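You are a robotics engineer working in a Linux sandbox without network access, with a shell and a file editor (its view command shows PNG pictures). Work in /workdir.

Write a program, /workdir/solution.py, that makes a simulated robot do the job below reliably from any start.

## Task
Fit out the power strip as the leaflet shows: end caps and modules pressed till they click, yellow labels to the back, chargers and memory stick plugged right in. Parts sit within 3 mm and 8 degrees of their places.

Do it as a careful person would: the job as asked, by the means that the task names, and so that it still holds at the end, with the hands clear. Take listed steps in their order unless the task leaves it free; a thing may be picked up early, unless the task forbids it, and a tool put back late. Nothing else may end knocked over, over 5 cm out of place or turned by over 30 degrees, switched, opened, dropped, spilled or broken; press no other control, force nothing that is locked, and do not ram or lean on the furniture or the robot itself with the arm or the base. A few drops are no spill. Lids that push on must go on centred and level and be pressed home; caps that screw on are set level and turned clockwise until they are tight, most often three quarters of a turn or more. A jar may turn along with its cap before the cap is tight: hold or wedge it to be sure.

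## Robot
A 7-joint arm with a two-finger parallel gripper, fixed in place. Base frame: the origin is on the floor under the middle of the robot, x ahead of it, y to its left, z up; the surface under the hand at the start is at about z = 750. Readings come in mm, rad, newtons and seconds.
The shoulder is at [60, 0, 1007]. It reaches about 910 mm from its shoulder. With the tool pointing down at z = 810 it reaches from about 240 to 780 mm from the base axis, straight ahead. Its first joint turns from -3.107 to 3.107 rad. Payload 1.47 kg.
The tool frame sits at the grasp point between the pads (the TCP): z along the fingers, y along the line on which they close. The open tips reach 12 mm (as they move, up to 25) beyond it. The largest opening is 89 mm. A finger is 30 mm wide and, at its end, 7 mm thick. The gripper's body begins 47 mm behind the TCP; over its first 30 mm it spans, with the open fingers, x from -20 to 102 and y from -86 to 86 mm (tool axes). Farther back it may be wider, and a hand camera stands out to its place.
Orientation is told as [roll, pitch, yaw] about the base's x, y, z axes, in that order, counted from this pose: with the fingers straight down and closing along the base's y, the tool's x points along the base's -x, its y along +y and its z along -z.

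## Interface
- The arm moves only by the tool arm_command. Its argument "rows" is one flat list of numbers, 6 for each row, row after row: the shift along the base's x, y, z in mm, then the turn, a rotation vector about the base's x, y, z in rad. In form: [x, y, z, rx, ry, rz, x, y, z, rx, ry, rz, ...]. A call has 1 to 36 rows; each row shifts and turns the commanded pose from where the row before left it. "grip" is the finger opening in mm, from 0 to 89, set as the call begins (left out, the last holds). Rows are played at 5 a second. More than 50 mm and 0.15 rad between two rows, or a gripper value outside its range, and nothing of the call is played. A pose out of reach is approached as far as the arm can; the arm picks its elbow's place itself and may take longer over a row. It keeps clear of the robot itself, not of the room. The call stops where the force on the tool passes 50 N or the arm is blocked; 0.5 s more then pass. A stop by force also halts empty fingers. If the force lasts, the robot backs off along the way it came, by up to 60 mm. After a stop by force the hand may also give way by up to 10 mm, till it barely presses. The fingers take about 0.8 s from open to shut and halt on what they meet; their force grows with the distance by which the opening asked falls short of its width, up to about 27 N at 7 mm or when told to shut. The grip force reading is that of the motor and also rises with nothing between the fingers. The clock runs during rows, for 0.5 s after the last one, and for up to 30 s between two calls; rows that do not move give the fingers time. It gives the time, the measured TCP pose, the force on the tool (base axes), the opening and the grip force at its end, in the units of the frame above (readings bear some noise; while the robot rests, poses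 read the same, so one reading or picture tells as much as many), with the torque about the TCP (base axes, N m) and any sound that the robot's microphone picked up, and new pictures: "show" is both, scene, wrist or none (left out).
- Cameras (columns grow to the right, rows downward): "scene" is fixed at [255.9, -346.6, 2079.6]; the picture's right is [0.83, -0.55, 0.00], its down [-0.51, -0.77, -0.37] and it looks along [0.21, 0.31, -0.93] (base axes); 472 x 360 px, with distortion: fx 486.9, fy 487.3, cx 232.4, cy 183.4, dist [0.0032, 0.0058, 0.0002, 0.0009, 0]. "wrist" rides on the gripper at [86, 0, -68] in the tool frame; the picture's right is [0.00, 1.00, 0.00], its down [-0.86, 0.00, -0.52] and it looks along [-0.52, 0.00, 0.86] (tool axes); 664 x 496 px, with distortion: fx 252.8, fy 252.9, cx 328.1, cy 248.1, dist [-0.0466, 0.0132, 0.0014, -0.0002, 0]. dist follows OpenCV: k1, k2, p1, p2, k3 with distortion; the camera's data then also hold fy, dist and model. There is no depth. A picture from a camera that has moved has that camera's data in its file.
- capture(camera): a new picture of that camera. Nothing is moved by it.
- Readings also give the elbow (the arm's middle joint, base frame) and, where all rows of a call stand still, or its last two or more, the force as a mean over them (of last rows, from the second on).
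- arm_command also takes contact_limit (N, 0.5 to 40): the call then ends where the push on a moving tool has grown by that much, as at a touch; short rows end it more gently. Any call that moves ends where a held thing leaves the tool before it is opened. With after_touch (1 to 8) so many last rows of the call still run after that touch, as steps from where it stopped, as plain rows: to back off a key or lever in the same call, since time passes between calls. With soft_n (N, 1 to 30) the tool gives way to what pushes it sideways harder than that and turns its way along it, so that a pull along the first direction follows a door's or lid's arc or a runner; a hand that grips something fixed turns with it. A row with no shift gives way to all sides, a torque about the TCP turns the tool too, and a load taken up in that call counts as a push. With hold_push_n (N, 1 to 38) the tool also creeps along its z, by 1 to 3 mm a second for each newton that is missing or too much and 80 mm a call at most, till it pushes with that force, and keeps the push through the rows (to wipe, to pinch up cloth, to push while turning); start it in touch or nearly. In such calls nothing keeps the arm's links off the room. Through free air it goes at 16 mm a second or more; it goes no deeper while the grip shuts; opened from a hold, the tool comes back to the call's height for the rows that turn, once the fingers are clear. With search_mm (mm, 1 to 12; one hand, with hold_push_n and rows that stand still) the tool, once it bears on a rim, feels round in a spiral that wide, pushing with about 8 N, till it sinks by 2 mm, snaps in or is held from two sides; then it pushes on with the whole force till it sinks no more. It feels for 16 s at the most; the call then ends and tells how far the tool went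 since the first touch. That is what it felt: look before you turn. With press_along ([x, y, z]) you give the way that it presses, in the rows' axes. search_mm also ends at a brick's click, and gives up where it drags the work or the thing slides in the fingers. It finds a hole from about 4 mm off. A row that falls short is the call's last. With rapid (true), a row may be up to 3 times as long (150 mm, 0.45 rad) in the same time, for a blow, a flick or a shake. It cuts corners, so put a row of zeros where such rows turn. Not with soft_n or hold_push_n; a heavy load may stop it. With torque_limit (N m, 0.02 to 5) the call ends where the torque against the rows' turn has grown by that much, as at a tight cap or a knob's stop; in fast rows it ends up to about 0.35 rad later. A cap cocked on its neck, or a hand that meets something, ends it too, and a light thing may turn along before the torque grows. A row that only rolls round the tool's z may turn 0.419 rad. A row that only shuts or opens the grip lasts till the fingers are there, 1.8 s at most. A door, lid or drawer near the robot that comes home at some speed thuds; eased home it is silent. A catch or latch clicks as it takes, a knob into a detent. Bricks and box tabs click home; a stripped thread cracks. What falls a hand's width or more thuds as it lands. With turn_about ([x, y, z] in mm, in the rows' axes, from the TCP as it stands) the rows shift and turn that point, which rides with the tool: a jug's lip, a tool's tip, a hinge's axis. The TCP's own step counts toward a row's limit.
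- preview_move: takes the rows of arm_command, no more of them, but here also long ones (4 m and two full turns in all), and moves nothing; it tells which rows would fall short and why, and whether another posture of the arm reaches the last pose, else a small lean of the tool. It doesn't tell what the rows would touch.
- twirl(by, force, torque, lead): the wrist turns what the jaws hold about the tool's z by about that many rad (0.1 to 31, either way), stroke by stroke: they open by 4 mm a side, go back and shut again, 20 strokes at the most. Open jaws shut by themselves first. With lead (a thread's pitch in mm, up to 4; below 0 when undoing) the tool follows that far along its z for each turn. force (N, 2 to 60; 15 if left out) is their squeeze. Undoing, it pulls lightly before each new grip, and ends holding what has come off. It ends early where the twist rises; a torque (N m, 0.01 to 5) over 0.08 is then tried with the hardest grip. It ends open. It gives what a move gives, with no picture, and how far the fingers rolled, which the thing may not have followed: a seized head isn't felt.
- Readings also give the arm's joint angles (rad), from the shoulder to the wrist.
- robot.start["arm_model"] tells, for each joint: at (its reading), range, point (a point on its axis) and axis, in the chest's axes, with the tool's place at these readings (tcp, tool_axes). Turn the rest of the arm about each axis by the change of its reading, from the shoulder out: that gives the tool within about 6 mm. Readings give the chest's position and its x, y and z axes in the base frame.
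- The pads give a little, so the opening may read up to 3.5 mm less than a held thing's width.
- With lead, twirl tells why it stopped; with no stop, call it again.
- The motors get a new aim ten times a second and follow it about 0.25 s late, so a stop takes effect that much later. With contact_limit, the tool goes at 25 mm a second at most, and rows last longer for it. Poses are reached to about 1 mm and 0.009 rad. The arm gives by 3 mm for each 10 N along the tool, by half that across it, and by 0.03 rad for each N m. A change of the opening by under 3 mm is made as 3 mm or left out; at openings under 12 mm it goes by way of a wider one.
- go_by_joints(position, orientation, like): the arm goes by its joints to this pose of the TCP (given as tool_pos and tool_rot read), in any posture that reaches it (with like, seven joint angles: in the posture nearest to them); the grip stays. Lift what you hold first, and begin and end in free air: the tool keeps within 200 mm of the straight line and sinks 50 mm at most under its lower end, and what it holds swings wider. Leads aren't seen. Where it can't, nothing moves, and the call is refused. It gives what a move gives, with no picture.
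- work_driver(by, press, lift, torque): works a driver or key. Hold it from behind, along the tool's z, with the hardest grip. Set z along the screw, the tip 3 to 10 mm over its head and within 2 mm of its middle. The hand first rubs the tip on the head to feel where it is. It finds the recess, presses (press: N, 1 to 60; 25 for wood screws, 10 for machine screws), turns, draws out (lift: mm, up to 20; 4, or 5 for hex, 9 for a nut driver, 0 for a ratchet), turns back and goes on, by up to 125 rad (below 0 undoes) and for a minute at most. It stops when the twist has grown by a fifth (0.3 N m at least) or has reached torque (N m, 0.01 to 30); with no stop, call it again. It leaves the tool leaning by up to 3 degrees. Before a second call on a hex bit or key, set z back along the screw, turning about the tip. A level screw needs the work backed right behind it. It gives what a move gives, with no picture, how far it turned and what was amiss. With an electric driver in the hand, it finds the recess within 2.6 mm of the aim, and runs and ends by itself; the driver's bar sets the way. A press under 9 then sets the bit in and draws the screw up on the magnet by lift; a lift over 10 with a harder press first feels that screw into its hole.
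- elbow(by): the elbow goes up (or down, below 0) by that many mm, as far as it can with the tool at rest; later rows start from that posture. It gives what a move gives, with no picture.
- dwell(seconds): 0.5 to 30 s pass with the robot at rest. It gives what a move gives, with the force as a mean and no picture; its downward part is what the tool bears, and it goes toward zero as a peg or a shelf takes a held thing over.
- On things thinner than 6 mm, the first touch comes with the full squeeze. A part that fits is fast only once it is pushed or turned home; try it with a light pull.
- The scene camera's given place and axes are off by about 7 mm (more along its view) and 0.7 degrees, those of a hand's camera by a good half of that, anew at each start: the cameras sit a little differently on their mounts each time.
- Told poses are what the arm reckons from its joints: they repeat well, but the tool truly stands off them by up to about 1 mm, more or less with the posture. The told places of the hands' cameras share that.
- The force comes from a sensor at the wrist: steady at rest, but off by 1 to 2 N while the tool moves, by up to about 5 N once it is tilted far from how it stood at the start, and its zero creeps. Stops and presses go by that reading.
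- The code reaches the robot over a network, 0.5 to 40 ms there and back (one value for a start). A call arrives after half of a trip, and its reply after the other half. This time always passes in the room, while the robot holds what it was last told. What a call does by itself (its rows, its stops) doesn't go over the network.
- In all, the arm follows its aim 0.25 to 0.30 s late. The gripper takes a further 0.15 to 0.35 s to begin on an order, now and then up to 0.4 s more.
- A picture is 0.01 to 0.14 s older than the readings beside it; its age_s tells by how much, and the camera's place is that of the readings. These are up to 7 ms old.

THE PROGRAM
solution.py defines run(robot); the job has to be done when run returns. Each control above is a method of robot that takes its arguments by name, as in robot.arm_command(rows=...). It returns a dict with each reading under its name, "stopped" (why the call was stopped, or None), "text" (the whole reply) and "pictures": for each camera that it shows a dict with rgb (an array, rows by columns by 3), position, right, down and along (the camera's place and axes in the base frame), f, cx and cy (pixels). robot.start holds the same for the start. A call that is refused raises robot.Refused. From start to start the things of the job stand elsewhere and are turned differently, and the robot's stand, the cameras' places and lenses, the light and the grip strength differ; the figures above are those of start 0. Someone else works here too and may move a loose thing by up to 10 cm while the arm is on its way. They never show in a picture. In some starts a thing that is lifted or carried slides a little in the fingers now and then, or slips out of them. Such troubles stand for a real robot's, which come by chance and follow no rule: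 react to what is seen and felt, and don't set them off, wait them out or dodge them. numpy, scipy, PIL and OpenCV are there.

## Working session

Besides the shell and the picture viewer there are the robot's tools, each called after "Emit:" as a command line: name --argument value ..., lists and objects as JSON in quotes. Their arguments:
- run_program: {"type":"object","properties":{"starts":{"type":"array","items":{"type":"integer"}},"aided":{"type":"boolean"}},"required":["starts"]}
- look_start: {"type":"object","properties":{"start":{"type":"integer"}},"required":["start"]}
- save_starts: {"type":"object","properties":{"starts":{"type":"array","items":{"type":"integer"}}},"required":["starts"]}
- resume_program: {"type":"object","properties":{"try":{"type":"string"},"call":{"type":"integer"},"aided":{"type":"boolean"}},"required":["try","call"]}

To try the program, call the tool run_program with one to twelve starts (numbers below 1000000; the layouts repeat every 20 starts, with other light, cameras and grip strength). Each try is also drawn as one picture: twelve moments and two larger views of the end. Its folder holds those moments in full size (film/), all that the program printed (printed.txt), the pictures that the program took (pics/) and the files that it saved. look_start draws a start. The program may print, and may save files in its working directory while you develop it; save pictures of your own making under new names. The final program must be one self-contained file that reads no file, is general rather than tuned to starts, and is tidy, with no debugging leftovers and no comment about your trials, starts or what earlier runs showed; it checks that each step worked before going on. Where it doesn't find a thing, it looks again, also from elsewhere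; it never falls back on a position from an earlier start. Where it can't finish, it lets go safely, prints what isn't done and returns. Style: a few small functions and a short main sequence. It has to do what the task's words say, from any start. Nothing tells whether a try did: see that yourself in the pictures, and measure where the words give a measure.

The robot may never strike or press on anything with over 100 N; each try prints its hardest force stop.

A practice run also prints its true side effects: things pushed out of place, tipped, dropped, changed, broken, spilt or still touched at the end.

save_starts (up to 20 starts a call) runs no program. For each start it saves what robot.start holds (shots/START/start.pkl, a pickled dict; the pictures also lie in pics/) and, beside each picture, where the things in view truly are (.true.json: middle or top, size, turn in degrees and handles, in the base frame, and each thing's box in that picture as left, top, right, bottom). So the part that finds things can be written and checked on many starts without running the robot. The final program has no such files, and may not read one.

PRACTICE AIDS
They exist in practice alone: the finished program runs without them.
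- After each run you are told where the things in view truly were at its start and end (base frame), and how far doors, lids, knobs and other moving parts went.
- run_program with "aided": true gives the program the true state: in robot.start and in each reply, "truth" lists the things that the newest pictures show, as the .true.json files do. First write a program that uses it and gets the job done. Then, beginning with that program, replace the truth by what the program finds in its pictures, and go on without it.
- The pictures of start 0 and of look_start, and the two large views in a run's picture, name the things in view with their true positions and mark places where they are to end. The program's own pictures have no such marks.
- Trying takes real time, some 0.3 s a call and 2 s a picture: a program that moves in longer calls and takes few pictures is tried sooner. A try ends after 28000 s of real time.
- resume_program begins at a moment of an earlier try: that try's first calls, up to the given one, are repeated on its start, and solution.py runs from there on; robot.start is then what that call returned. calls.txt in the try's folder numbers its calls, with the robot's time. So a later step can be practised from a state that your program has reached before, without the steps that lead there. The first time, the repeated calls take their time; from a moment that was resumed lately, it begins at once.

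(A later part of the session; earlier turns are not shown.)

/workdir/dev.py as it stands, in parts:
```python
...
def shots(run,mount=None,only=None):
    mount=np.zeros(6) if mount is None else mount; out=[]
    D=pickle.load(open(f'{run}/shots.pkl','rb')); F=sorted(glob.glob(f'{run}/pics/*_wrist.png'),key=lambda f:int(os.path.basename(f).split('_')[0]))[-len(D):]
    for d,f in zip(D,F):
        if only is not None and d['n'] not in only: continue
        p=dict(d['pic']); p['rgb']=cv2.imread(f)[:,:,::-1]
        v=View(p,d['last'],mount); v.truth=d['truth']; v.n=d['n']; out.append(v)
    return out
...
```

```bash
cd /workdir && ls runs/035_start351/pics | grep wrist.png | tr '\n' ' ' | sed 's/_wrist.png//g'; echo; cat src/e_bench.py
```

```text
000 005 007 009 012 014 018 021 023 026 028 031 041 054 057 071 073 075 077 080 082 084 087 090 1004 1015 1028 1034 103 1042 1056 105 107 109 111 114 116 118 121 134 137 139 141 143 145 147 150 153 161 169 186 188 190 192 194 196 199 201 204 212 222 231 238 246 257 268 280 293 302 304 306 309 311 313 315 317 321 330 337 346 356 358 367 377 386 394 401 412 422 433 445 455 457 459 461 463 465 467 469 472 480 487 495 505 513 520 527 537 539 546 558 560 568 575 587 589 596 604 615 617 625 634 643 651 658 677 680 688 697 705 713 721 739 741 749 758 766 774 781 798 800 808 818 826 833 840 860 875 877 885 900 902 912 914 916 918 920 922 924 926 929 937 946 955 957 959 961 963 965 967 969 972 980 988 996 
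# ---------------------------------------------------------------- what is where

SURE = 0.55


class Relief:
    """The height of what stands on the table, on a grid of 1 mm, widened by a margin."""

    CORNER, SIZE = np.array([0, -800]), np.array([1000, 1600])

    def __init__(self, solids, floor, margin):
        heights = np.full(self.SIZE[::-1], floor, np.float32)
        for solid in sorted(solids, key=lambda solid: solid.corners[:, 2].max()):
            outline = cv2.convexHull((solid.corners[:, :2] - self.CORNER).round().astype(np.int32))
            cv2.fillConvexPoly(heights, outline, float(max(floor, solid.corners[:, 2].max())))
        self.heights = cv2.dilate(heights, np.ones((2 * margin + 1,) * 2))

    def room(self, pose, points):
        """How far these points could sink."""
        points = place(pose, points)
        column, row = np.clip(points[:, :2] - self.CORNER + 0.5, 0, self.SIZE - 1).astype(int).T
        return (points[:, 2] - self.heights[row, column]).min()


class Bench:
    """The strip and the parts, as last seen."""

    def __init__(self, hand):
        self.hand, self.parts, self.fitted = hand, leaflet(), []
        self.strip, self.strip_shape, self.views = None, Shape(STRIP, 5), []
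        self.back = np.inf      # the x from which on the leaflet may stand
        self.outlooks = cycle([(610, 0.35, 0), (590, 0.45, 0.15), (620, 0.3, -0.15), (500, 0.2, 0)])

    @property
    def loose(self):
        return [part for part in self.parts if part not in self.fitted]

    def seat(self, part, height=None):
        return self.strip @ shift([part.along, 0, part.seat if height is None else height])

    def in_mouth(self, part, pose, askew=0.14):
        """Whether a part at that pose sticks in its place, the right way round, home or not."""
        off = inverse(self.seat(part)) @ pose
        return (np.linalg.norm(off[:2, 3]) < 4 and off[2, 3] < part.mouth - part.seat - 2
                and np.linalg.norm(rotation_of(off)) < askew)

    def relief(self, floor, margin, without=None):
        things = [(self.strip_shape, self.strip)]
        things += [(part.shape, part.pose) for part in self.loose if part.pose is not None and part is not without]
        return Relief([solid.moved(pose) for shape, pose in things for solid in shape.solids], floor, margin)

    def add_to_strip(self, part):
        self.fitted.append(part)
        part.pose, part.earlier = self.seat(part), ()
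        home = shift([part.along, 0, part.seat])
        self.strip_shape = Shape(self.strip_shape.solids + [solid.moved(home) for solid in part.shape.solids], 5)

    def survey(self):
        """Look over the table, each time from other places, and find the strip and the loose parts.

        After the first time, also look closely at where the hand last worked.
        """
        hand, near = self.hand, None if self.strip is None else self.hand.pose[:3, 3]
        hand.go_home()
        hand.grip(WIDE_OPEN)
        radius, pitch, offset = next(self.outlooks)
        stands = [(polar(angle, radius, 1080), angle, pitch) for angle in np.linspace(0.7, -0.7, 5) + offset]
        if near is not None:
            centre = polar(bearing(near), np.clip(np.linalg.norm((near - SHOULDER)[:2]), 360, 600), 1000)
            angles = bearing(near) + np.array([-1.2, 0, 1.2])
            stands += [(centre + place(turn(Z * angle), 60 * X), angle, 0.25) for angle in angles]
        self.views = [hand.look_from(camera_at(eye, PI + angle, pitch)) for eye, angle, pitch in stands]
        self.find_strip()
        self.find_parts(near)

    def strip_sightings(self, view, sites, leeway):
        """Its two ends come to look alike, so once it is known, it is only sought the same way round."""
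        found = sightings(self.strip_shape, self.strip_shape.rests[0], view, sites, leeway)
        return [(score, pose) for score, pose in found if self.strip is None or pose[:3, 0] @ self.strip[:3, 0] > 0]

    def find_strip(self):
        shape, known = self.strip_shape, self.strip is not None
        found = [sighting(shape, self.strip, view, SLIDING) for view in self.views] if known else []
        if best(found)[0] < 0.7:
            leeway = LEVEL if known else UNCALIBRATED
            for view in self.views:
                found += self.strip_sightings(view, sites_under(view, TABLE), leeway)
        score, pose = best(found)
        LOG('strip', score, pose[:3, 3])
        if score < SURE:
            raise Trouble("the strip can't be found")
        pose = shift([*pose[:2, 3], self.strip[2, 3] if known else TABLE]) @ shape.nearest_rest(pose)
        self.strip = fit(shape, pose, self.views, SLIDING) if known else self.calibrate(pose)

    def calibrate(self, pose):
        """Look at the strip from all sides, to learn both its pose and how the camera truly sits."""
        shape, views, own_poses = self.strip_shape, [], []
        self.hand.move(camera_at(polar(0, 480, 1080), PI, 0))
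        for yaw, pitch, back, height in ((0.5, 0, 70, 220), (0.5, 0.5, 0, 220), (1, 0.25, 40, 240),
                                         (1.5, 0.5, 0, 220), (1.5, 0, 70, 220)):
            eye = pose[:3, 3] + place(turn(Z * yaw * PI), [-back, 0, height])
            view = self.hand.look_from(camera_at(eye, yaw * PI, pitch))
            sites = sites_round(pose[:3, 3], 120, TABLE)
            score, own_pose = best(self.strip_sightings(view, sites, UNCALIBRATED))
            if score > SURE:
                views.append(view)
                own_poses.append(own_pose)
        if len(views) >= 3:
            if np.mean(own_poses, axis=0)[:3, 0] @ pose[:3, 0] < 0:
                pose = pose @ turn(Z * PI)
            pose = fit(shape, pose, views, LEVEL, (6, 4, 3, 2, 2), own_poses=own_poses)
            for view in views + self.views:
                view.mask_hand()
            LOG('calibrated', pose[:3, 3], self.hand.mount * [1, 1, 1, 57.3, 57.3, 57.3], [round(float(likeness(shape, pose, view)), 2) for view in views])
            if np.median([likeness(shape, pose, view) for view in views]) > 0.7:
                self.back = pose[0, 3] + 150
                return pose
        self.hand.mount[:] = 0
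        raise Trouble("the strip can't be made out from near by")

    def find_parts(self, near):
        """Give each loose part its likeliest pose, the surest first. The search widens for those still missing."""
        claims = []
        for part in self.loose:
            if part.pose is not None:
                settled = part.pressed or part is not self.loose[0]
                score, pose = self.borne_out(part, self.seat(part) if part.pressed else part.pose, 0.5 * settled)
                claims.append((score + 0.15 * settled, pose, part))
            part.pose, part.staged = None, False
        for search, enough in ((partial(self.astray, near), 0.6), (self.standing, 0.6), (self.fallen, 0.45)):
            claims += [(*self.borne_out(part, pose), part) for part in self.loose if part.pose is None
                       for pose in search(part) if self.may_be_at(part, pose)]
            for score, pose, part in ranked(claims):
                if score > enough and part.pose is None and self.unclaimed(part, pose):
                    part.pose = self.as_handed(part, pose, self.strip[:3, 0] if self.on_strip(pose[:3, 3]) else -Y)
                    LOG('found', part.name, score, ERR(part, part.pose))

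    def astray(self, near, part):
        """Poses for a part that was in the hand, round where it was lost: it may lie anyhow, on the strip too."""
        if not part.earlier:
            return
        yield from (self.seat(part, height) for height in range(part.seat, part.mouth + 1, 4))
        shape, views, sites = part.shape, self.views[-3:], sites_round(near, 200, TABLE + 2)
        on, beside = self.on_strip(sites), self.on_strip(sites, 40)
        raised = np.vstack([sites[beside & ~on], *(sites[on] + Z * height for height in (10, 30, 50))])
        ways = [([rest], 2) for rest in shape.rests] + [(shape.leans, 6)]
        guesses = [self.seat(part, part.mouth - 3) @ turn(axis * lean)
                   for axis, lean in product((X, Y), (-0.4, -0.25, -0.1, 0.1, 0.25, 0.4))]
        for view in views:
            found = [sighting(shape, pose, view, TUMBLED) for among in (sites[~beside], raised)
                     for rests, count in ways for pose in rough_poses(shape, rests, view, among, count)]
            likely = [pose for score, pose in ranked(found) if score > 0.3 and self.is_new(part, pose)]
            for pose, depth in product(likely[:4], (-10, 0, 10)):
                pose = shift(unit(place(pose, shape.middle) - view.camera()[:3, 3]) * depth) @ pose
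                guesses += [pose, shape.upended(pose)]
        yield from (fit(self.in_sight(part, guess), guess, views, TUMBLED, (5, 4, 3)) for guess in guesses)

    def standing(self, part):
        return [pose for view in self.views for pose in self.candidates(part, view, part.shape.rests[:1])]

    def fallen(self, part):
        return [pose for view in self.views for pose in self.candidates(part, view, part.shape.rests[1:])]

    def on_strip(self, points, margin=0):
        return (abs(place(inverse(self.strip), points)[..., :2]) - margin < (150, 38)).all(-1)

    def candidates(self, part, view, rests, near=None):
        """Poses that one view suggests for a part that rests in one of these ways, off the strip."""
        for rest in rests:
            height = TABLE + (part.stand if rest[2, 2] > 0.9 else 2)
            sites = sites_under(view, height) if near is None else sites_round(near, 130, height)
            found = sightings(part.shape, rest, view, sites[~self.on_strip(sites)])
            yield from (pose for score, pose in found if score > 0.4)

    def in_sight(self, part, pose):
        """A part's shape at a pose, with the strip hiding what it would."""
        solids = self.strip_shape.solids if self.on_strip(pose[:3, 3], 40) else []
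        return part.shape.among([solid.moved(inverse(pose) @ self.strip) for solid in solids])

    def borne_out(self, part, pose, if_unseen=0):
        """The likeness and the pose on which the survey's views agree."""
        shape = self.in_sight(part, pose)
        views = [view for view in self.views if view.shows(shape, pose)]
        if not views:
            return if_unseen, pose
        pose = fit(shape, pose, views, STANDING, (3, 2))
        scores = sorted([0.4] + [likeness(shape, pose, view) for view in views])
        return np.mean(scores[-3:]) - self.doubt(pose) + 0.08 * self.in_mouth(part, pose), pose

    def doubt(self, pose):
        """What is seen far behind the strip may well be a drawing on the leaflet."""
        return 0.25 * (pose[0, 3] > self.back)

    def is_new(self, part, pose):
        """Whether nothing like the part was there while the part was known to be elsewhere."""
        shape = self.in_sight(part, pose)
        return all(likeness(shape, pose, view) < 0.4 for view in part.earlier)

    def may_be_at(self, part, pose):
        """Whether the pose is new, and sinks neither into the table nor into the strip."""
        heights = place(inverse(self.strip) @ pose, part.shape.corners)[:, 2]
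        over_bays = self.on_strip(place(pose, part.shape.middle), -12)
        high_enough = heights.max() > 48 if over_bays else heights.min() > -6
        fits = self.in_mouth(part, pose, 0.5) or overlap(part.shape, pose, self.strip_shape, self.strip) < 4
        return high_enough and fits and self.is_new(part, pose)

    def unclaimed(self, part, pose):
        """Whether no other loose part is known to be there."""
        return all(overlap(part.shape, pose, other.shape, other.pose) < 5
                   for other in self.loose if other.pose is not None and other is not part)

    @staticmethod
    def as_handed(part, pose, way):
        """Plugs and caps look the same both ways round: keep their x axis pointing that way."""
        return pose @ turn(Z * PI) if (part.plug or part.shape is CAP) and pose[:3, 0] @ way < 0 else pose

    def look_for(self, part):
        """Take a close look at a part that should be under the hand, or else near by."""
        view, shape = self.hand.look(), part.shape
        sites = sites_round(part.middle, 12, place(part.pose, shape.corners)[:, 2].min())
        others = sightings(shape, shape.nearest_rest(part.pose), view, sites)
        others.append(sighting(shape, shape.upended(part.pose), view))
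        score, pose = sighting(self.in_sight(part, part.pose), part.pose, view)
        if max(score, best(others)[0]) < 0.7:
            LOG('not at its place', part.name, score, ERR(part, part.pose))
            for other in self.candidates(part, view, shape.rests, part.middle):
                tipped = other[2, :3] @ part.pose[2, :3] < 0.7
                if self.unclaimed(part, other) and overlap(shape, other, self.strip_shape, self.strip) < 4:
                    others.append((likeness(shape, other, view) - self.doubt(other) - 0.15 * tipped, other))
        if best(others)[0] > score + 0.08:
            score, pose = best(others)
        if score < 0.45:
            raise Trouble('it is not where it was')
        part.staged &= np.linalg.norm(place(pose, shape.middle) - part.middle) < 30
        part.pose = self.as_handed(part, pose, part.pose[:3, 0])
        LOG('close', part.name, score, ERR(part, part.pose))

    def track_strip(self, view):
        """Follow the strip, which may have slid or been moved."""
        shape = self.strip_shape
        pose = fit(shape, self.strip, [view], SLIDING)
        found = [(likeness(shape, pose, view), pose)]
        if best(found)[0] < 0.7:
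            sites = sites_round(pose[:3, 3], 120, self.strip[2, 3])
            found += self.strip_sightings(view, sites, SLIDING)
        score, pose = best(found)
        LOG('track strip', found[0][0], score, (pose - self.strip)[:3, 3], np.degrees(rotation_of(pose @ inverse(self.strip))[2]))
        if score < 0.35:
            raise Trouble('the strip is not where it was')
        self.strip = pose

    def work_spots(self, part):
        """Patches of bare table within easy reach, near a part and well out from the robot first."""
        relief, spots = self.relief(TABLE, 20, part), []
        for radius, angle in product((380, 420, 460, 500), np.arange(-0.9, 0.91, 0.1)):
            spot = polar(angle, radius, TABLE)
            patch = sites_round(spot, 64, TABLE)
            if any(view.shows_bare(patch) for view in self.views) and relief.room(np.eye(4), patch) > -1:
                cramped = part.plug and radius < 400
                spots.append((1.7 * radius - np.linalg.norm(spot - part.middle) - 1000 * cramped, spot))
        return [spot for _, spot in ranked(spots)]
```

```bash
cd /workdir && cat > mont.py <<'E'
import sys
from PIL import Image, ImageDraw
run, out, cols, scale = sys.argv[1], sys.argv[2], int(sys.argv[3]), float(sys.argv[4])
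n = sys.argv[5:]
w, h = int(664*scale), int(496*scale)
W = Image.new('RGB', (w*cols, h*((len(n)+cols-1)//cols)))
for i, k in enumerate(n):
    m = Image.open(f'runs/{run}/pics/{k}_wrist.png').convert('RGB').resize((w, h), Image.LANCZOS)
    ImageDraw.Draw(m).text((4, 4), k, fill=(255, 255, 0))
    W.paste(m, (w*(i % cols), h*(i//cols)))
W.save(out)
E
python mont.py 035_start351 /tmp/a351.png 5 0.58 031 041 054 057 090 121 153 161 169 204 212 222 231 238 246 257 268 280 293 321 330 337 346 356 358
python mont.py 035_start351 /tmp/b351.png 5 0.58 367 377 386 394 401 412 422 433 445 455 461 465 472 480 487 495 505 513 520 527 537 539 546 558 560
```

```text
(no output)
```

View /tmp/a351.png

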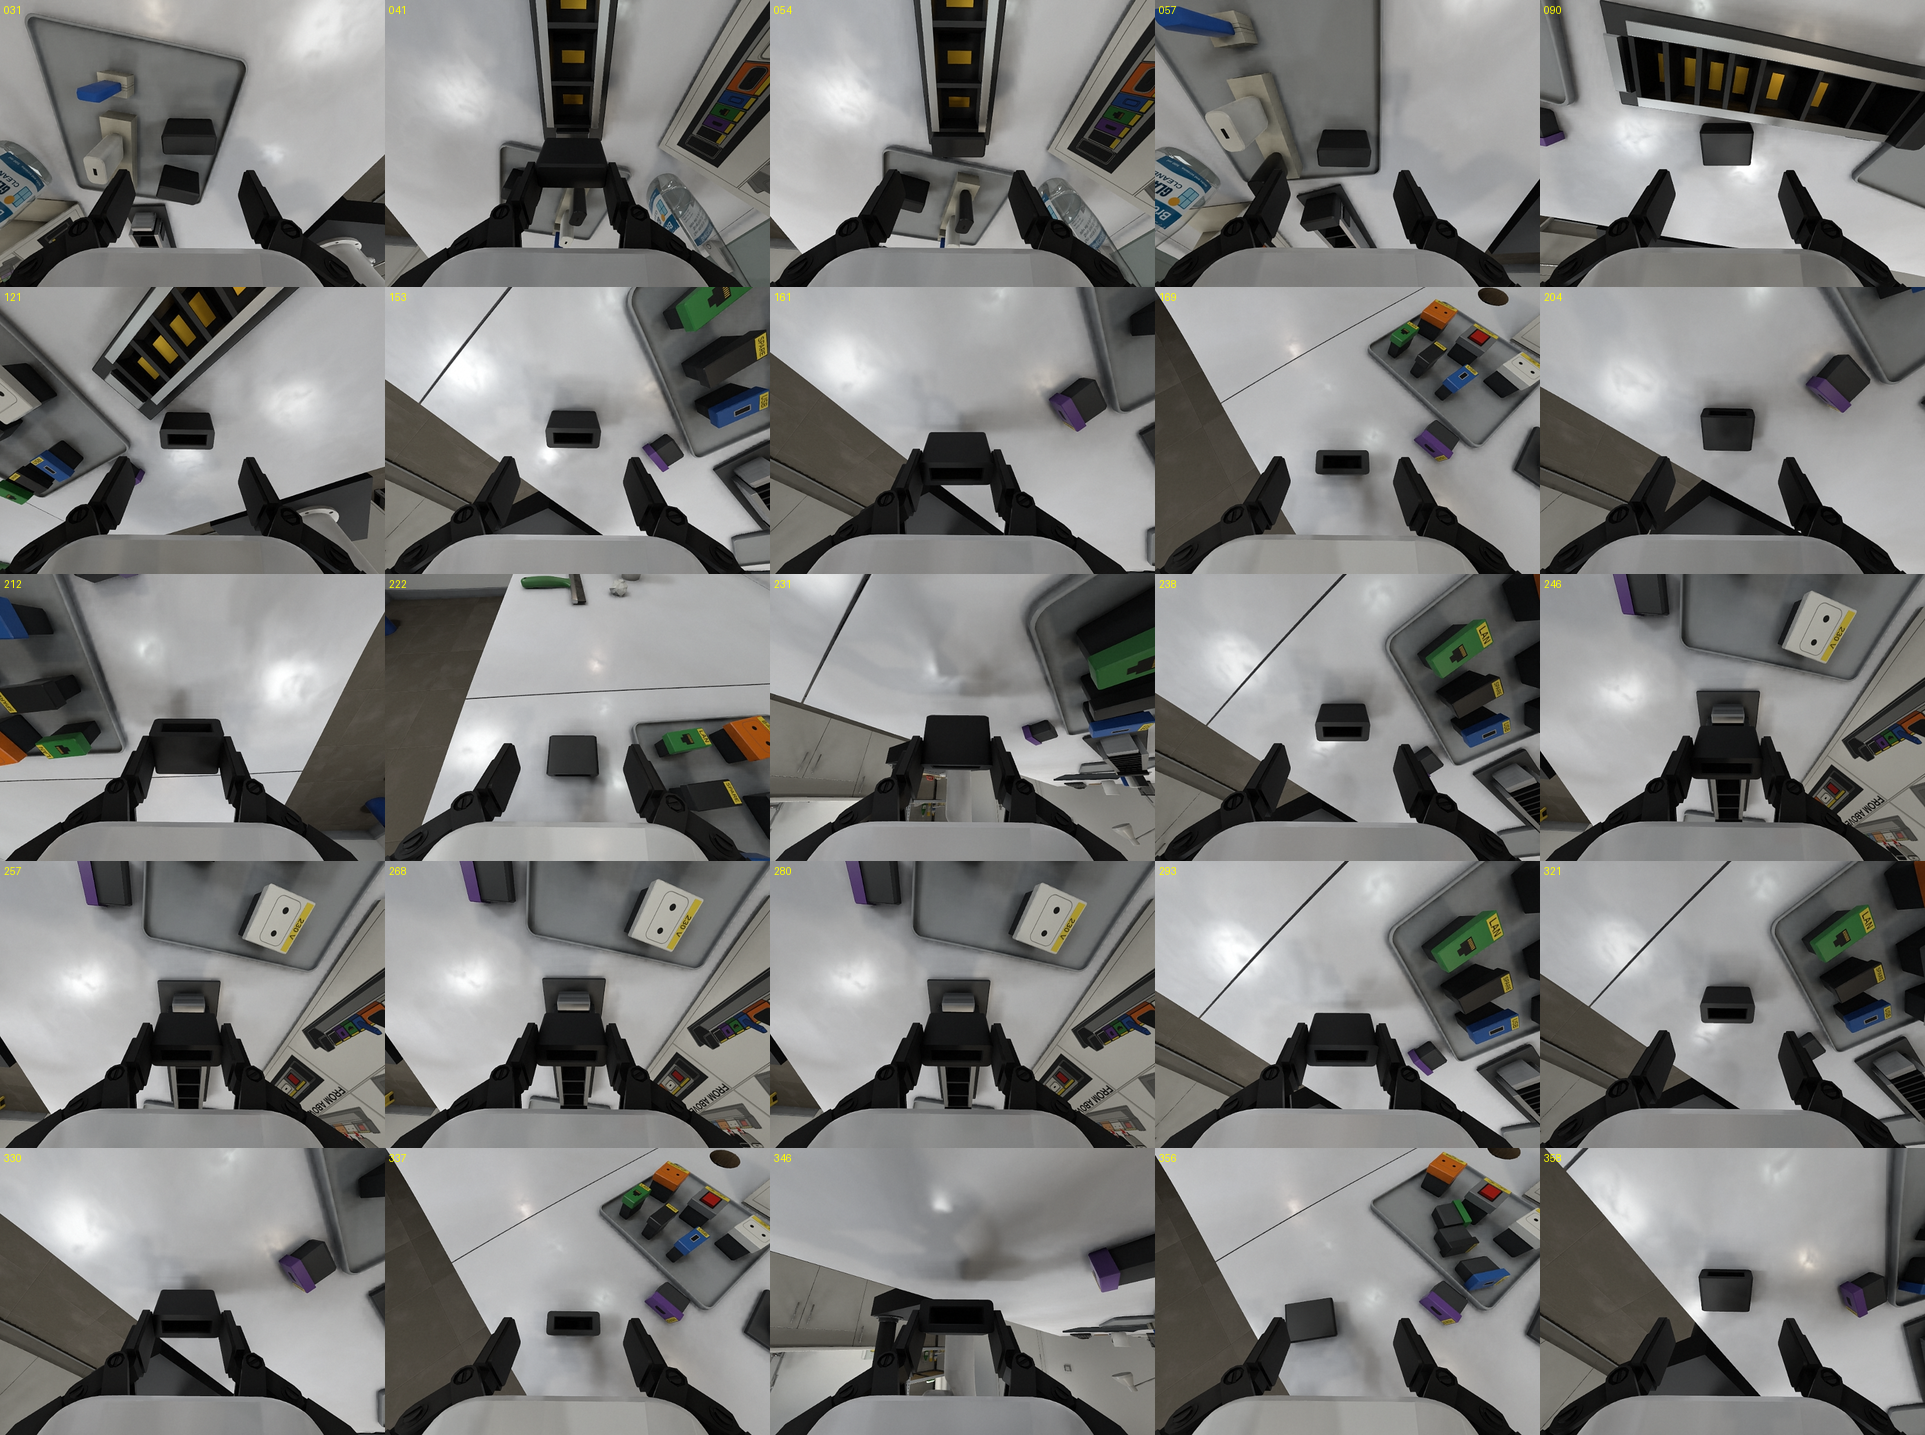

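View /tmp/b351.png

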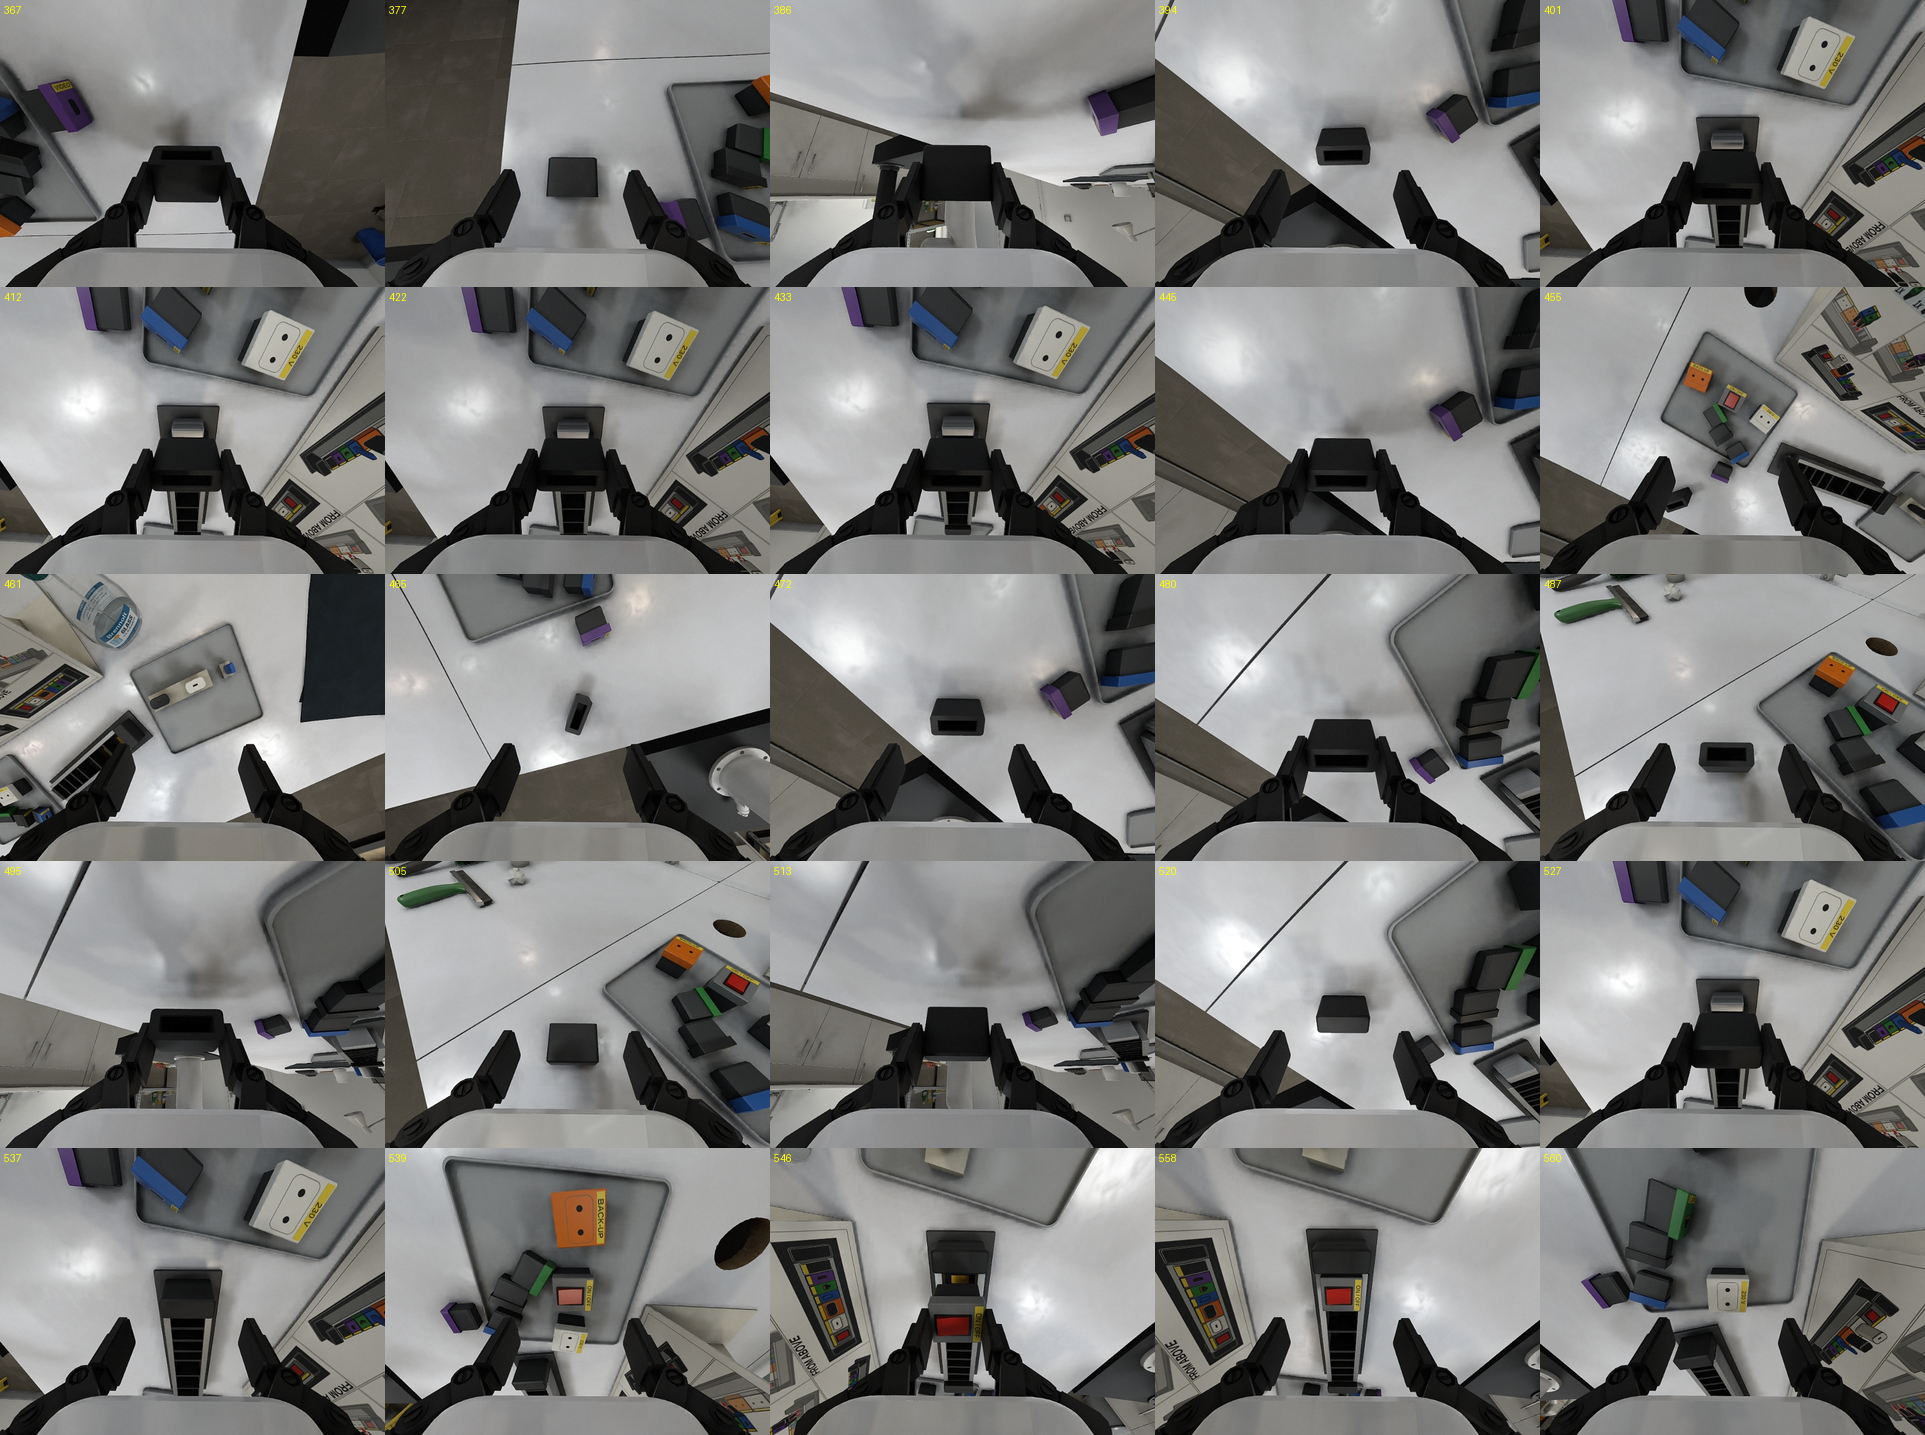

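```bash
cd /workdir && cat src/c_see.py; sed -n 66,95p src/b_shapes.py; cat src/z_dev.py; cat build.py; cat runs/035_start351/pics/238_wrist.json
```

```text
# ---------------------------------------------------------------- seeing

DOWNWARD = turn(PI * Y)
MOUNT_LEEWAY = np.array([4, 4, 6, 0.008, 0.008, 0.008])
STANDING = np.diag([10, 10, 2, 0.01, 0.01, 0.2])
TUMBLED = np.diag([10, 10, 10, 0.2, 0.2, 0.2])
LEVEL = np.diag([10, 10, 5, 0.0001, 0.0001, 0.2])
SLIDING = np.diag([3, 3, 0.2, 0.0001, 0.0001, 0.02])
SEATED = np.diag([1, 1, 3, 0.01, 0.01, 0.02])
UNCALIBRATED = np.diag([10, 10, 8, 0.02, 0.02, 0.1])


def tool_pose(reading):
    rotation = Rotation.from_euler('xyz', reading['tool_rot']).as_rotvec()
    return shift(reading['tool_pos']) @ turn(rotation) @ DOWNWARD


def tip_reach(opening):
    """How far the fingertips stand out beyond the TCP."""
    return np.interp(opening, (0, 9, 30, 45, 58, 70, 89), (24.7, 25.4, 25.2, 23.8, 21.9, 18.8, 12.5))


def finger_blocks(opening):
    """Boxes round the fingers and their links, in the tool frame."""
    tip, pad = tip_reach(opening), opening / 2
    return [block((-wide, wide), (side * pad, side * (pad + thick)), (tip - back, tip - front))
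            for side in (-1, 1)
            for wide, thick, front, back in ((15, 13, 0, 38), (18, 20, 36, 50), (18, 45, 48, 70))]


def ramp(values, zero, one):
    return np.clip((values - zero) / (one - zero), 0, 1)


def tints(image, colours):
    """From 0 to 1: how well each pixel fits each of the colours."""
    hue, saturation, value = cv2.split(cv2.cvtColor(image, cv2.COLOR_RGB2HSV))
    plain = ramp(saturation * value, 0.17, 0.09)
    vivid = ramp(saturation, 0.15, 0.3) * ramp(saturation * value, 0.04, 0.1)
    return np.array([vivid * ramp(abs((hue - HUES[colour] + 180) % 360 - 180), 22, 10) if colour in HUES else
                     plain * ramp(value, *SHADES[colour][:2]) * ramp(value, *SHADES[colour][:1:-1])
                     for colour in colours])


class View:
    """An undistorted wrist picture, white balanced on the table, and its camera."""

    def __init__(self, picture, reading, mount):
        self.lens = np.array([[picture['f'], 0, picture['cx']], [0, picture['fy'], picture['cy']], [0, 0, 1]])
        axes = np.array([picture['right'], picture['down'], picture['along']]).T
        self.told = shift(picture['position']) @ turn(Rotation.from_matrix(axes).as_rotvec())
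        self.tool, self.opening, self.mount = tool_pose(reading), reading['opening'], mount
        self.image = cv2.undistort(picture['rgb'].astype(np.float32), self.lens, np.array(picture['dist']))
        self.mask_hand()
        pixels = self.image[self.free][::7]
        level = pixels.sum(1)
        table = (level >= np.percentile(level, 60)) & (level <= np.percentile(level, 85))
        self.image = cv2.GaussianBlur(self.image / np.median(pixels[table], axis=0), (0, 0), 0.7)

    def mask_hand(self, *held):
        """Mark the pixels that the hand, and the solids that it holds, leave free."""
        hand = np.zeros(self.image.shape[:2], np.uint8)
        for solid in (*finger_blocks(self.opening), *held):
            outline = self.project(place(self.tool, solid.corners)).round().astype(np.int32)
            cv2.fillConvexPoly(hand, cv2.convexHull(outline), 1)
        hand[int(self.project(place(self.tool, [18, 0, -38]))[1]):] = 1
        hand[[0, -1]] = hand[:, [0, -1]] = 1
        self.free = cv2.dilate(hand, np.ones((9, 9), np.uint8)) == 0

    def grain(self, blur):
        """Edge strength, and the same times the cosine and sine of twice the edge's slant."""
        dx, dy = (cv2.Sobel(self.image, cv2.CV_32F, *order) / 8 for order in ((1, 0), (0, 1)))
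        tensor = np.dstack([term.sum(2) for term in (dx * dx + dy * dy, dx * dx - dy * dy, 2 * dx * dy)])
        power = tensor[..., :1] + 1e-9
        grain = tensor / power * ramp(np.sqrt(power), 0.015, 0.05) * self.free[..., None]
        return cv2.GaussianBlur(grain, (0, 0), blur) * max(1, 0.6 * blur)

    def camera(self, mount=None):
        mount = self.mount if mount is None else mount
        return self.told @ shift(mount[:3]) @ turn(mount[3:])

    def project(self, points, mount=None):
        rays = place(inverse(self.camera(mount)), points) @ self.lens.T
        return rays[..., :2] / np.maximum(rays[..., 2:], 1)

    def scale(self, point):
        """Pixels to the mm at a point."""
        return self.lens[0, 0] / np.linalg.norm(point - self.told[:3, 3])

    def pixel(self, uv):
        """Index of the nearest pixel."""
        rows, columns = self.free.shape
        return (np.clip(uv[..., 1] + 0.5, 0, rows - 1).astype(int),
                np.clip(uv[..., 0] + 0.5, 0, columns - 1).astype(int))

    def shows(self, shape, pose):
        """Whether most of the shape lies in the free part of the picture."""
        return self.free[self.pixel(self.project(place(pose, shape.points)))].mean() > 0.7

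    def shows_bare(self, points):
        """Whether these points are all in sight, and as bright as the table."""
        pixel = self.pixel(self.project(points))
        return self.free[pixel].all() and np.percentile(self.image[pixel].min(1), 3) > 0.72

    def edge_offsets(self, uv, normals, reach):
        """Distance along each normal to the likeliest edge, and that edge's contrast."""
        across = np.arange(-reach - 1, reach + 1.1, 0.5)
        grid = (uv[:, None, None] + across[:, None, None] * normals[:, None, None]
                + np.arange(-2, 3)[:, None] * (normals[:, ::-1] * [1, -1])[:, None, None])
        samples = cv2.remap(self.image, grid.reshape(len(uv), -1, 2).astype(np.float32), None, cv2.INTER_CUBIC)
        profile = samples.reshape(len(uv), len(across), -1, 3).mean(2)
        slope = np.linalg.norm(profile[:, 2:] - profile[:, :-2], axis=2)
        before, at, after, across = slope[:, :-2], slope[:, 1:-1], slope[:, 2:], across[2:-2]
        merit = (at >= before) * (at > after) * np.minimum(at, 0.12) * np.exp(-2 * (across / reach) ** 2)
        peak = np.arange(len(uv)), merit.argmax(1)
        fine = (before - after)[peak] / np.minimum((before - 2 * at + after)[peak], -1e-9) / 4
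        return across[peak[1]] + np.clip(fine, -0.3, 0.3), np.where(merit[peak] > 0, at[peak], 0)


def edge_matches(shape, pose, view, reach):
    """Model edge points in sight, their normals in the picture, the edges found, their contrast and weight."""
    weights = shape.edges_seen(place(inverse(pose), view.camera()[:3, 3]))
    uv = view.project(place(pose, shape.points))
    along = view.project(place(pose, shape.points + shape.directions)) - uv
    lengths = np.linalg.norm(along, axis=1)
    keep = (weights > 0) & (lengths > 0.25 * np.median(lengths)) & view.free[view.pixel(uv)]
    if not keep.any():
        return None
    normals = unit(along[keep])[:, ::-1] * [1, -1]
    offsets, contrast = view.edge_offsets(uv[keep], normals, reach)
    return shape.points[keep], normals, uv[keep] + offsets[:, None] * normals, contrast, weights[keep]


def fit(shape, pose, views, leeway, reaches=(6, 4, 3, 2), own_poses=None):
    """The pose that lays the model's edges on those in the pictures.

    leeway holds, as columns, the likely errors of the given pose (shift and turn). Given the pose
    that each view shows on its own, the error of the camera's mount is fitted too, and written
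    into the array that the views share.
    """
    pivot, mount, count = place(pose, shape.middle), views[0].mount, leeway.shape[1]
    calibrate = own_poses is not None
    state = np.r_[np.zeros(count), mount / MOUNT_LEEWAY if calibrate else []]

    def unpack(values):
        return (nudged(pose, leeway @ values[:count], pivot),
                values[count:] * MOUNT_LEEWAY if calibrate else mount)

    def misses(values):
        guess, error = unpack(values)
        return np.concatenate([((view.project(place(guess, points), error) - found) * normals).sum(1)
                               for view, (points, normals, found, *_) in matches])

    for reach in reaches:
        guesses, own_poses = own_poses or [unpack(state)[0]] * len(views), None
        matches = [(view, edge_matches(shape, guess, view, reach)) for view, guess in zip(views, guesses)]
        matches = [match for match in matches if match[1]]
        if not matches:
            break
        trust = np.concatenate([ramp(contrast, 0, 0.1) ** 2 * weights for _, (*_, contrast, weights) in matches])
        here = misses(state)
        slopes = np.array([misses(state + 0.001 * e) - here for e in np.eye(len(state))]) / 0.001
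        for _ in range(4):
            miss = misses(state)
            weighted = slopes * trust / (1 + (miss / (0.2 * reach)) ** 2)
            state -= np.linalg.solve(weighted @ slopes.T + np.eye(len(state)), weighted @ miss + state)
        mount[:] = unpack(state)[1]
    return unpack(state)[0]


def colour_score(colours, seen, fits):
    """Mean fit of the face samples seen, with small patches of colour counting for more."""
    member = (colours[:, None] == np.unique(colours)).astype(np.float32)
    weights = np.sqrt(seen @ member)
    return (((seen * fits) @ member) / (weights + 1e-6)).sum(-1) / (weights.sum(-1) + 1e-6)


def likeness(shape, pose, view):
    """From 0 to 1: how well the picture bears out the shape at that pose."""
    match = edge_matches(shape, pose, view, 2)
    if not match:
        return 0.0
    points, _, found, contrast, weights = match
    miss = np.linalg.norm(view.project(place(pose, points)) - found, axis=1)
    edges = np.average(ramp(contrast, 0.01, 0.04) * ramp(miss, 1.5, 0.6), weights=weights)
    pixel = view.pixel(view.project(place(pose, shape.spots)))
    facing = shape.spots_seen(place(inverse(pose), view.camera()[:3, 3]))
    seen = facing * view.free[pixel]
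    fits = shape.colours.choose(tints(view.image[pixel][None], shape.palette))[0]
    return edges * colour_score(shape.colours, seen, fits) * ramp(seen.sum() / (facing.sum() + 1e-6), 0.1, 0.4)


def rough_poses(shape, rests, view, sites, count):
    """The likeliest poses of a shape that rests in one of these ways at one of the sites, with any turn."""
    if not len(sites):
        return []
    camera, middle = view.camera(), place(rests[0], shape.middle)
    scale = view.scale(sites.mean(0) + middle)
    grain, fits = view.grain(1.5 * scale), tints(view.image, shape.palette)
    main = cv2.dilate(fits[shape.palette == shape.solids[0].colour][0], np.ones((int(36 * scale),) * 2))
    fits[:, ~view.free] = 0.5
    busy = cv2.blur(grain[..., 0], (int(2 * shape.radius * scale),) * 2)
    sites = sites[((main > 0.5) & (busy > 0.05))[view.pixel(view.project(sites + middle))]]
    edges = slice(None, None, len(shape.points) // 100 + 1)
    spots = np.concatenate([group[::len(group) // 60 + 1] for group in
                            (np.flatnonzero(shape.colours == c) for c in np.unique(shape.colours))])
    to_picture = view.lens @ camera[:3, :3].T
    rays = (to_picture @ (sites - camera[:3, 3]).T).astype(np.float32)

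    def pixels(points, among):
        u, v, w = rays[:, among, None] + (to_picture @ points.T).astype(np.float32)[:, None]
        w = np.maximum(w, 1)
        u, v = np.clip(u / w, 0, grain.shape[1] - 1), np.clip(v / w, 0, grain.shape[0] - 1)
        return u, v, (v + 0.5).astype(np.int32) * grain.shape[1] + (u + 0.5).astype(np.int32)

    def scores_at(pose):
        sight = ((camera[:3, 3] - sites - middle) @ (pose[:3, :3] @ Shape.SIGHTS.T)).argmax(1)
        index = pixels(place(pose, shape.spots[spots]), slice(None))[2] + shape.colours[spots] * view.free.size
        scores = colour_score(shape.colours[spots], shape.sight_tables[1][:, spots][sight], fits.take(index))
        good = scores > 0.45
        u, v, index = pixels(place(pose, shape.points[edges]), good)
        du, dv, dw = (to_picture @ pose[:3, :3] @ shape.directions[edges].T).astype(np.float32)
        du, dv, slant = du - u * dw, dv - v * dw, grain.reshape(-1, 3).take(index, axis=0)
        along = ((dv * dv - du * du) * slant[..., 1] - 2 * du * dv * slant[..., 2]) / (du * du + dv * dv + 1e-9)
        seen = shape.sight_tables[0][:, edges][sight[good]]
        scores[good] *= (seen * np.clip(along, 0, 0.5)).sum(1) / seen.sum(1) * 2
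        return scores * good

    yaws = np.linspace(0, 2 * PI, int(0.7 * shape.radius), endpoint=False)
    poses = np.array([turn(Z * yaw) @ rest for rest in rests for yaw in yaws])
    scores, found = np.array([scores_at(pose) for pose in poses]), []
    while len(found) < count and scores.size and scores.max() > 0.05:
        i, j = np.unravel_index(scores.argmax(), scores.shape)
        found.append(shift(sites[j]) @ poses[i])
        alike = np.linalg.norm((poses - poses[i])[:, :3, :3], axis=(1, 2)) * shape.radius < 30
        scores[np.ix_(alike, np.linalg.norm(sites - sites[j], axis=1) < 12)] = 0
    return found


def sites_round(centre, radius, height):
    grid = 4.0 * np.mgrid[-radius // 4:radius // 4 + 1, -radius // 4:radius // 4 + 1, :1].reshape(3, -1).T
    return grid[np.linalg.norm(grid, axis=1) <= radius] + [*centre[:2], height]


def sites_under(view, height):
    return sites_round(view.camera()[:3, 3], 280, height)


def sighting(shape, guess, view, leeway=STANDING):
    """The likeness and the pose that fits best near a guess."""
    pose = fit(shape, guess, [view], leeway, (max(6, round(5 * view.scale(guess[:3, 3]))), 5, 4, 3, 2))
    return likeness(shape, pose, view), pose


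def sightings(shape, rest, view, sites, leeway=STANDING):
    """Those of a shape that rests so at one of the sites."""
    return [sighting(shape, pose, view, leeway) for pose in rough_poses(shape, [rest], view, sites, 4)]


def ranked(scored):
    return sorted(scored, key=first, reverse=True)


def best(scored):
    return max(scored, key=first, default=(0, None))


    """A patch of colour on a top face."""
    return block(xs, ys, (z - 0.5, z + 0.15), colour, True)


class Shape:
    """Solids that move as one, with samples along their edges and on their faces.

    Of a part's solids, the first is its head and the second its foot, which goes into the strip.
    """

    SIGHTS = unit(np.array([d for d in product(range(-2, 3), repeat=3) if max(map(abs, d)) == 2], float))

    def __init__(self, solids, spacing=3.0):
        self.solids = solids
        self.corners = np.vstack([s.corners for s in solids])
        self.middle = (self.corners.min(0) + self.corners.max(0)) / 2
        self.radius = np.linalg.norm(self.corners - self.middle, axis=1).max()
        coloured = [s for s in solids if s.colour]
        edges = np.array([row for s in coloured for row in s.edge_samples(spacing)])
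        self.points, self.directions, self.sides = edges[:, 0], edges[:, 1], edges[:, 2:]
        faces = [(*row, s.colour) for s in coloured for row in s.face_samples(1.7 * spacing)]
        self.spots, self.normals, colours = (np.array(column) for column in zip(*faces))
        self.palette, self.colours = np.unique(colours, return_inverse=True)

    def depth(self, points):
        """How far inside it the deepest of these points lies."""
        return max(solid.depth(points).min(1).max() for solid in self.solids)

    def unhidden(self, points, eye):
        return ~np.any([s.hides(points, eye) for s in self.solids], axis=0)
import pickle, time
np.set_printoptions(suppress=True, precision=2, linewidth=170)
LIMIT=[1500,8]; LINES=[]; SHOTS=[]; ROBOT=[None]
class Spy:
    def __init__(s, robot): s.r=robot; s.start=robot.start; s.Refused=robot.Refused; s.n=0; s.last=robot.start; s.truth={}; s.tag=''
    def __getattr__(s, name):
        def call(**kw):
            if s.last.get('time_s',0)>LIMIT[0] or sum('TROUBLE' in l for l in LINES)>LIMIT[1]: raise RuntimeError('dev limit')
            s.n+=1; r=getattr(s.r,name)(**kw)
            if name=='capture':
                SHOTS.append(dict(n=s.n,last={k:v for k,v in s.last.items() if k not in('pictures','truth')},truth=r.get('truth'),pic={k:v for k,v in r['pictures']['wrist'].items() if k!='rgb'}))
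                s.truth=r.get('truth') or []
            elif 'tool_pos' in r:
                s.last=r
                extra=[l for l in r['text'].split('\n') if l.split(':')[0] not in ('time_s','tool_pos','tool_rot','wrist_force','moment','opening','grip_force','joint angles','elbow','chest position','chest axes') and not l.startswith(('joints allow','mean'))]
                LINES.append(f"   #{s.n} t{r['time_s']:.0f} p{r['tool_pos']} r{r['tool_rot']} F{r['wrist_force']} op {r['opening']} { {k:v for k,v in kw.items() if k!='rows'} or ''} {[e[:150].replace('the force on the tool changed by as much as was asked','TOUCH').split('; the commanded')[0] for e in extra] or ''}")
            return r
        return call
def LOG(*a):
    LINES.append(f'@{ROBOT[0].n} '+' '.join(str(round(float(x),2)) if isinstance(x,(float,np.floating)) else str(x) for x in a))
def ERR(part,pose):
    name='end cap' if 'cap' in part.name else part.name
    ts=[t for t in ROBOT[0].truth if t['name']==name]
    c=place(pose,part.shape.middle); y=np.degrees(np.arctan2(-pose[0,1],pose[1,1])); tl=np.degrees(np.arccos(np.clip(pose[2,2],-1,1)))
    if not ts: return f'at {c.round(1)} yaw {y:.0f} tilt {tl:.0f}'
    t=min(ts,key=lambda t:np.linalg.norm(c-t['centre']))
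    return f"at {c.round(1)} yaw {y:.0f} tilt {tl:.0f} ERR {(c-t['centre']).round(1)} dyaw {(y-t['yaw']+180)%360-180:.1f} ttilt {t['tilt']}"
def main_dev(robot,f):
    spy=ROBOT[0]=Spy(robot)
    try: f(spy)
    except Exception:
        import traceback; print(traceback.format_exc()[-(60 if 'dev limit' in traceback.format_exc()[-30:] else 900):])
    finally:
        open('log.txt','w').write('\n'.join(LINES)); pickle.dump(SHOTS,open('shots.pkl','wb'))
_run=globals().get('run')
def run(robot): main_dev(robot,_run)
import glob,sys
final=len(sys.argv)>1 and sys.argv[1]=='final'
fs=sorted(glob.glob('/workdir/src/[a-y]_*.py'))
s=''.join(open(f).read() for f in fs)
if final: s=''.join(l for l in s.splitlines(True) if not l.strip().startswith('LOG('))
else: s+='\n\n'+open('/workdir/src/z_dev.py').read()+''.join('\n'+open(f).read() for f in sys.argv[1:])
open('/workdir/solution.py','w').write(s.rstrip()+'\n'); compile(s,'s','exec'); print(s.count('\n'),'lines')
{"position": [429.3, 465.0, 914.4], "right": [0.7805, -0.6251, 0.0046], "down": [-0.5361, -0.6655, 0.5194], "along": [-0.3217, -0.408, -0.8545], "f": 252.8, "cx": 328.1, "cy": 248.1, "fy": 252.9, "dist": [-0.0466, 0.0132, 0.0014, -0.0002, 0], "model": "radial", "age_s": 0.045}
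```

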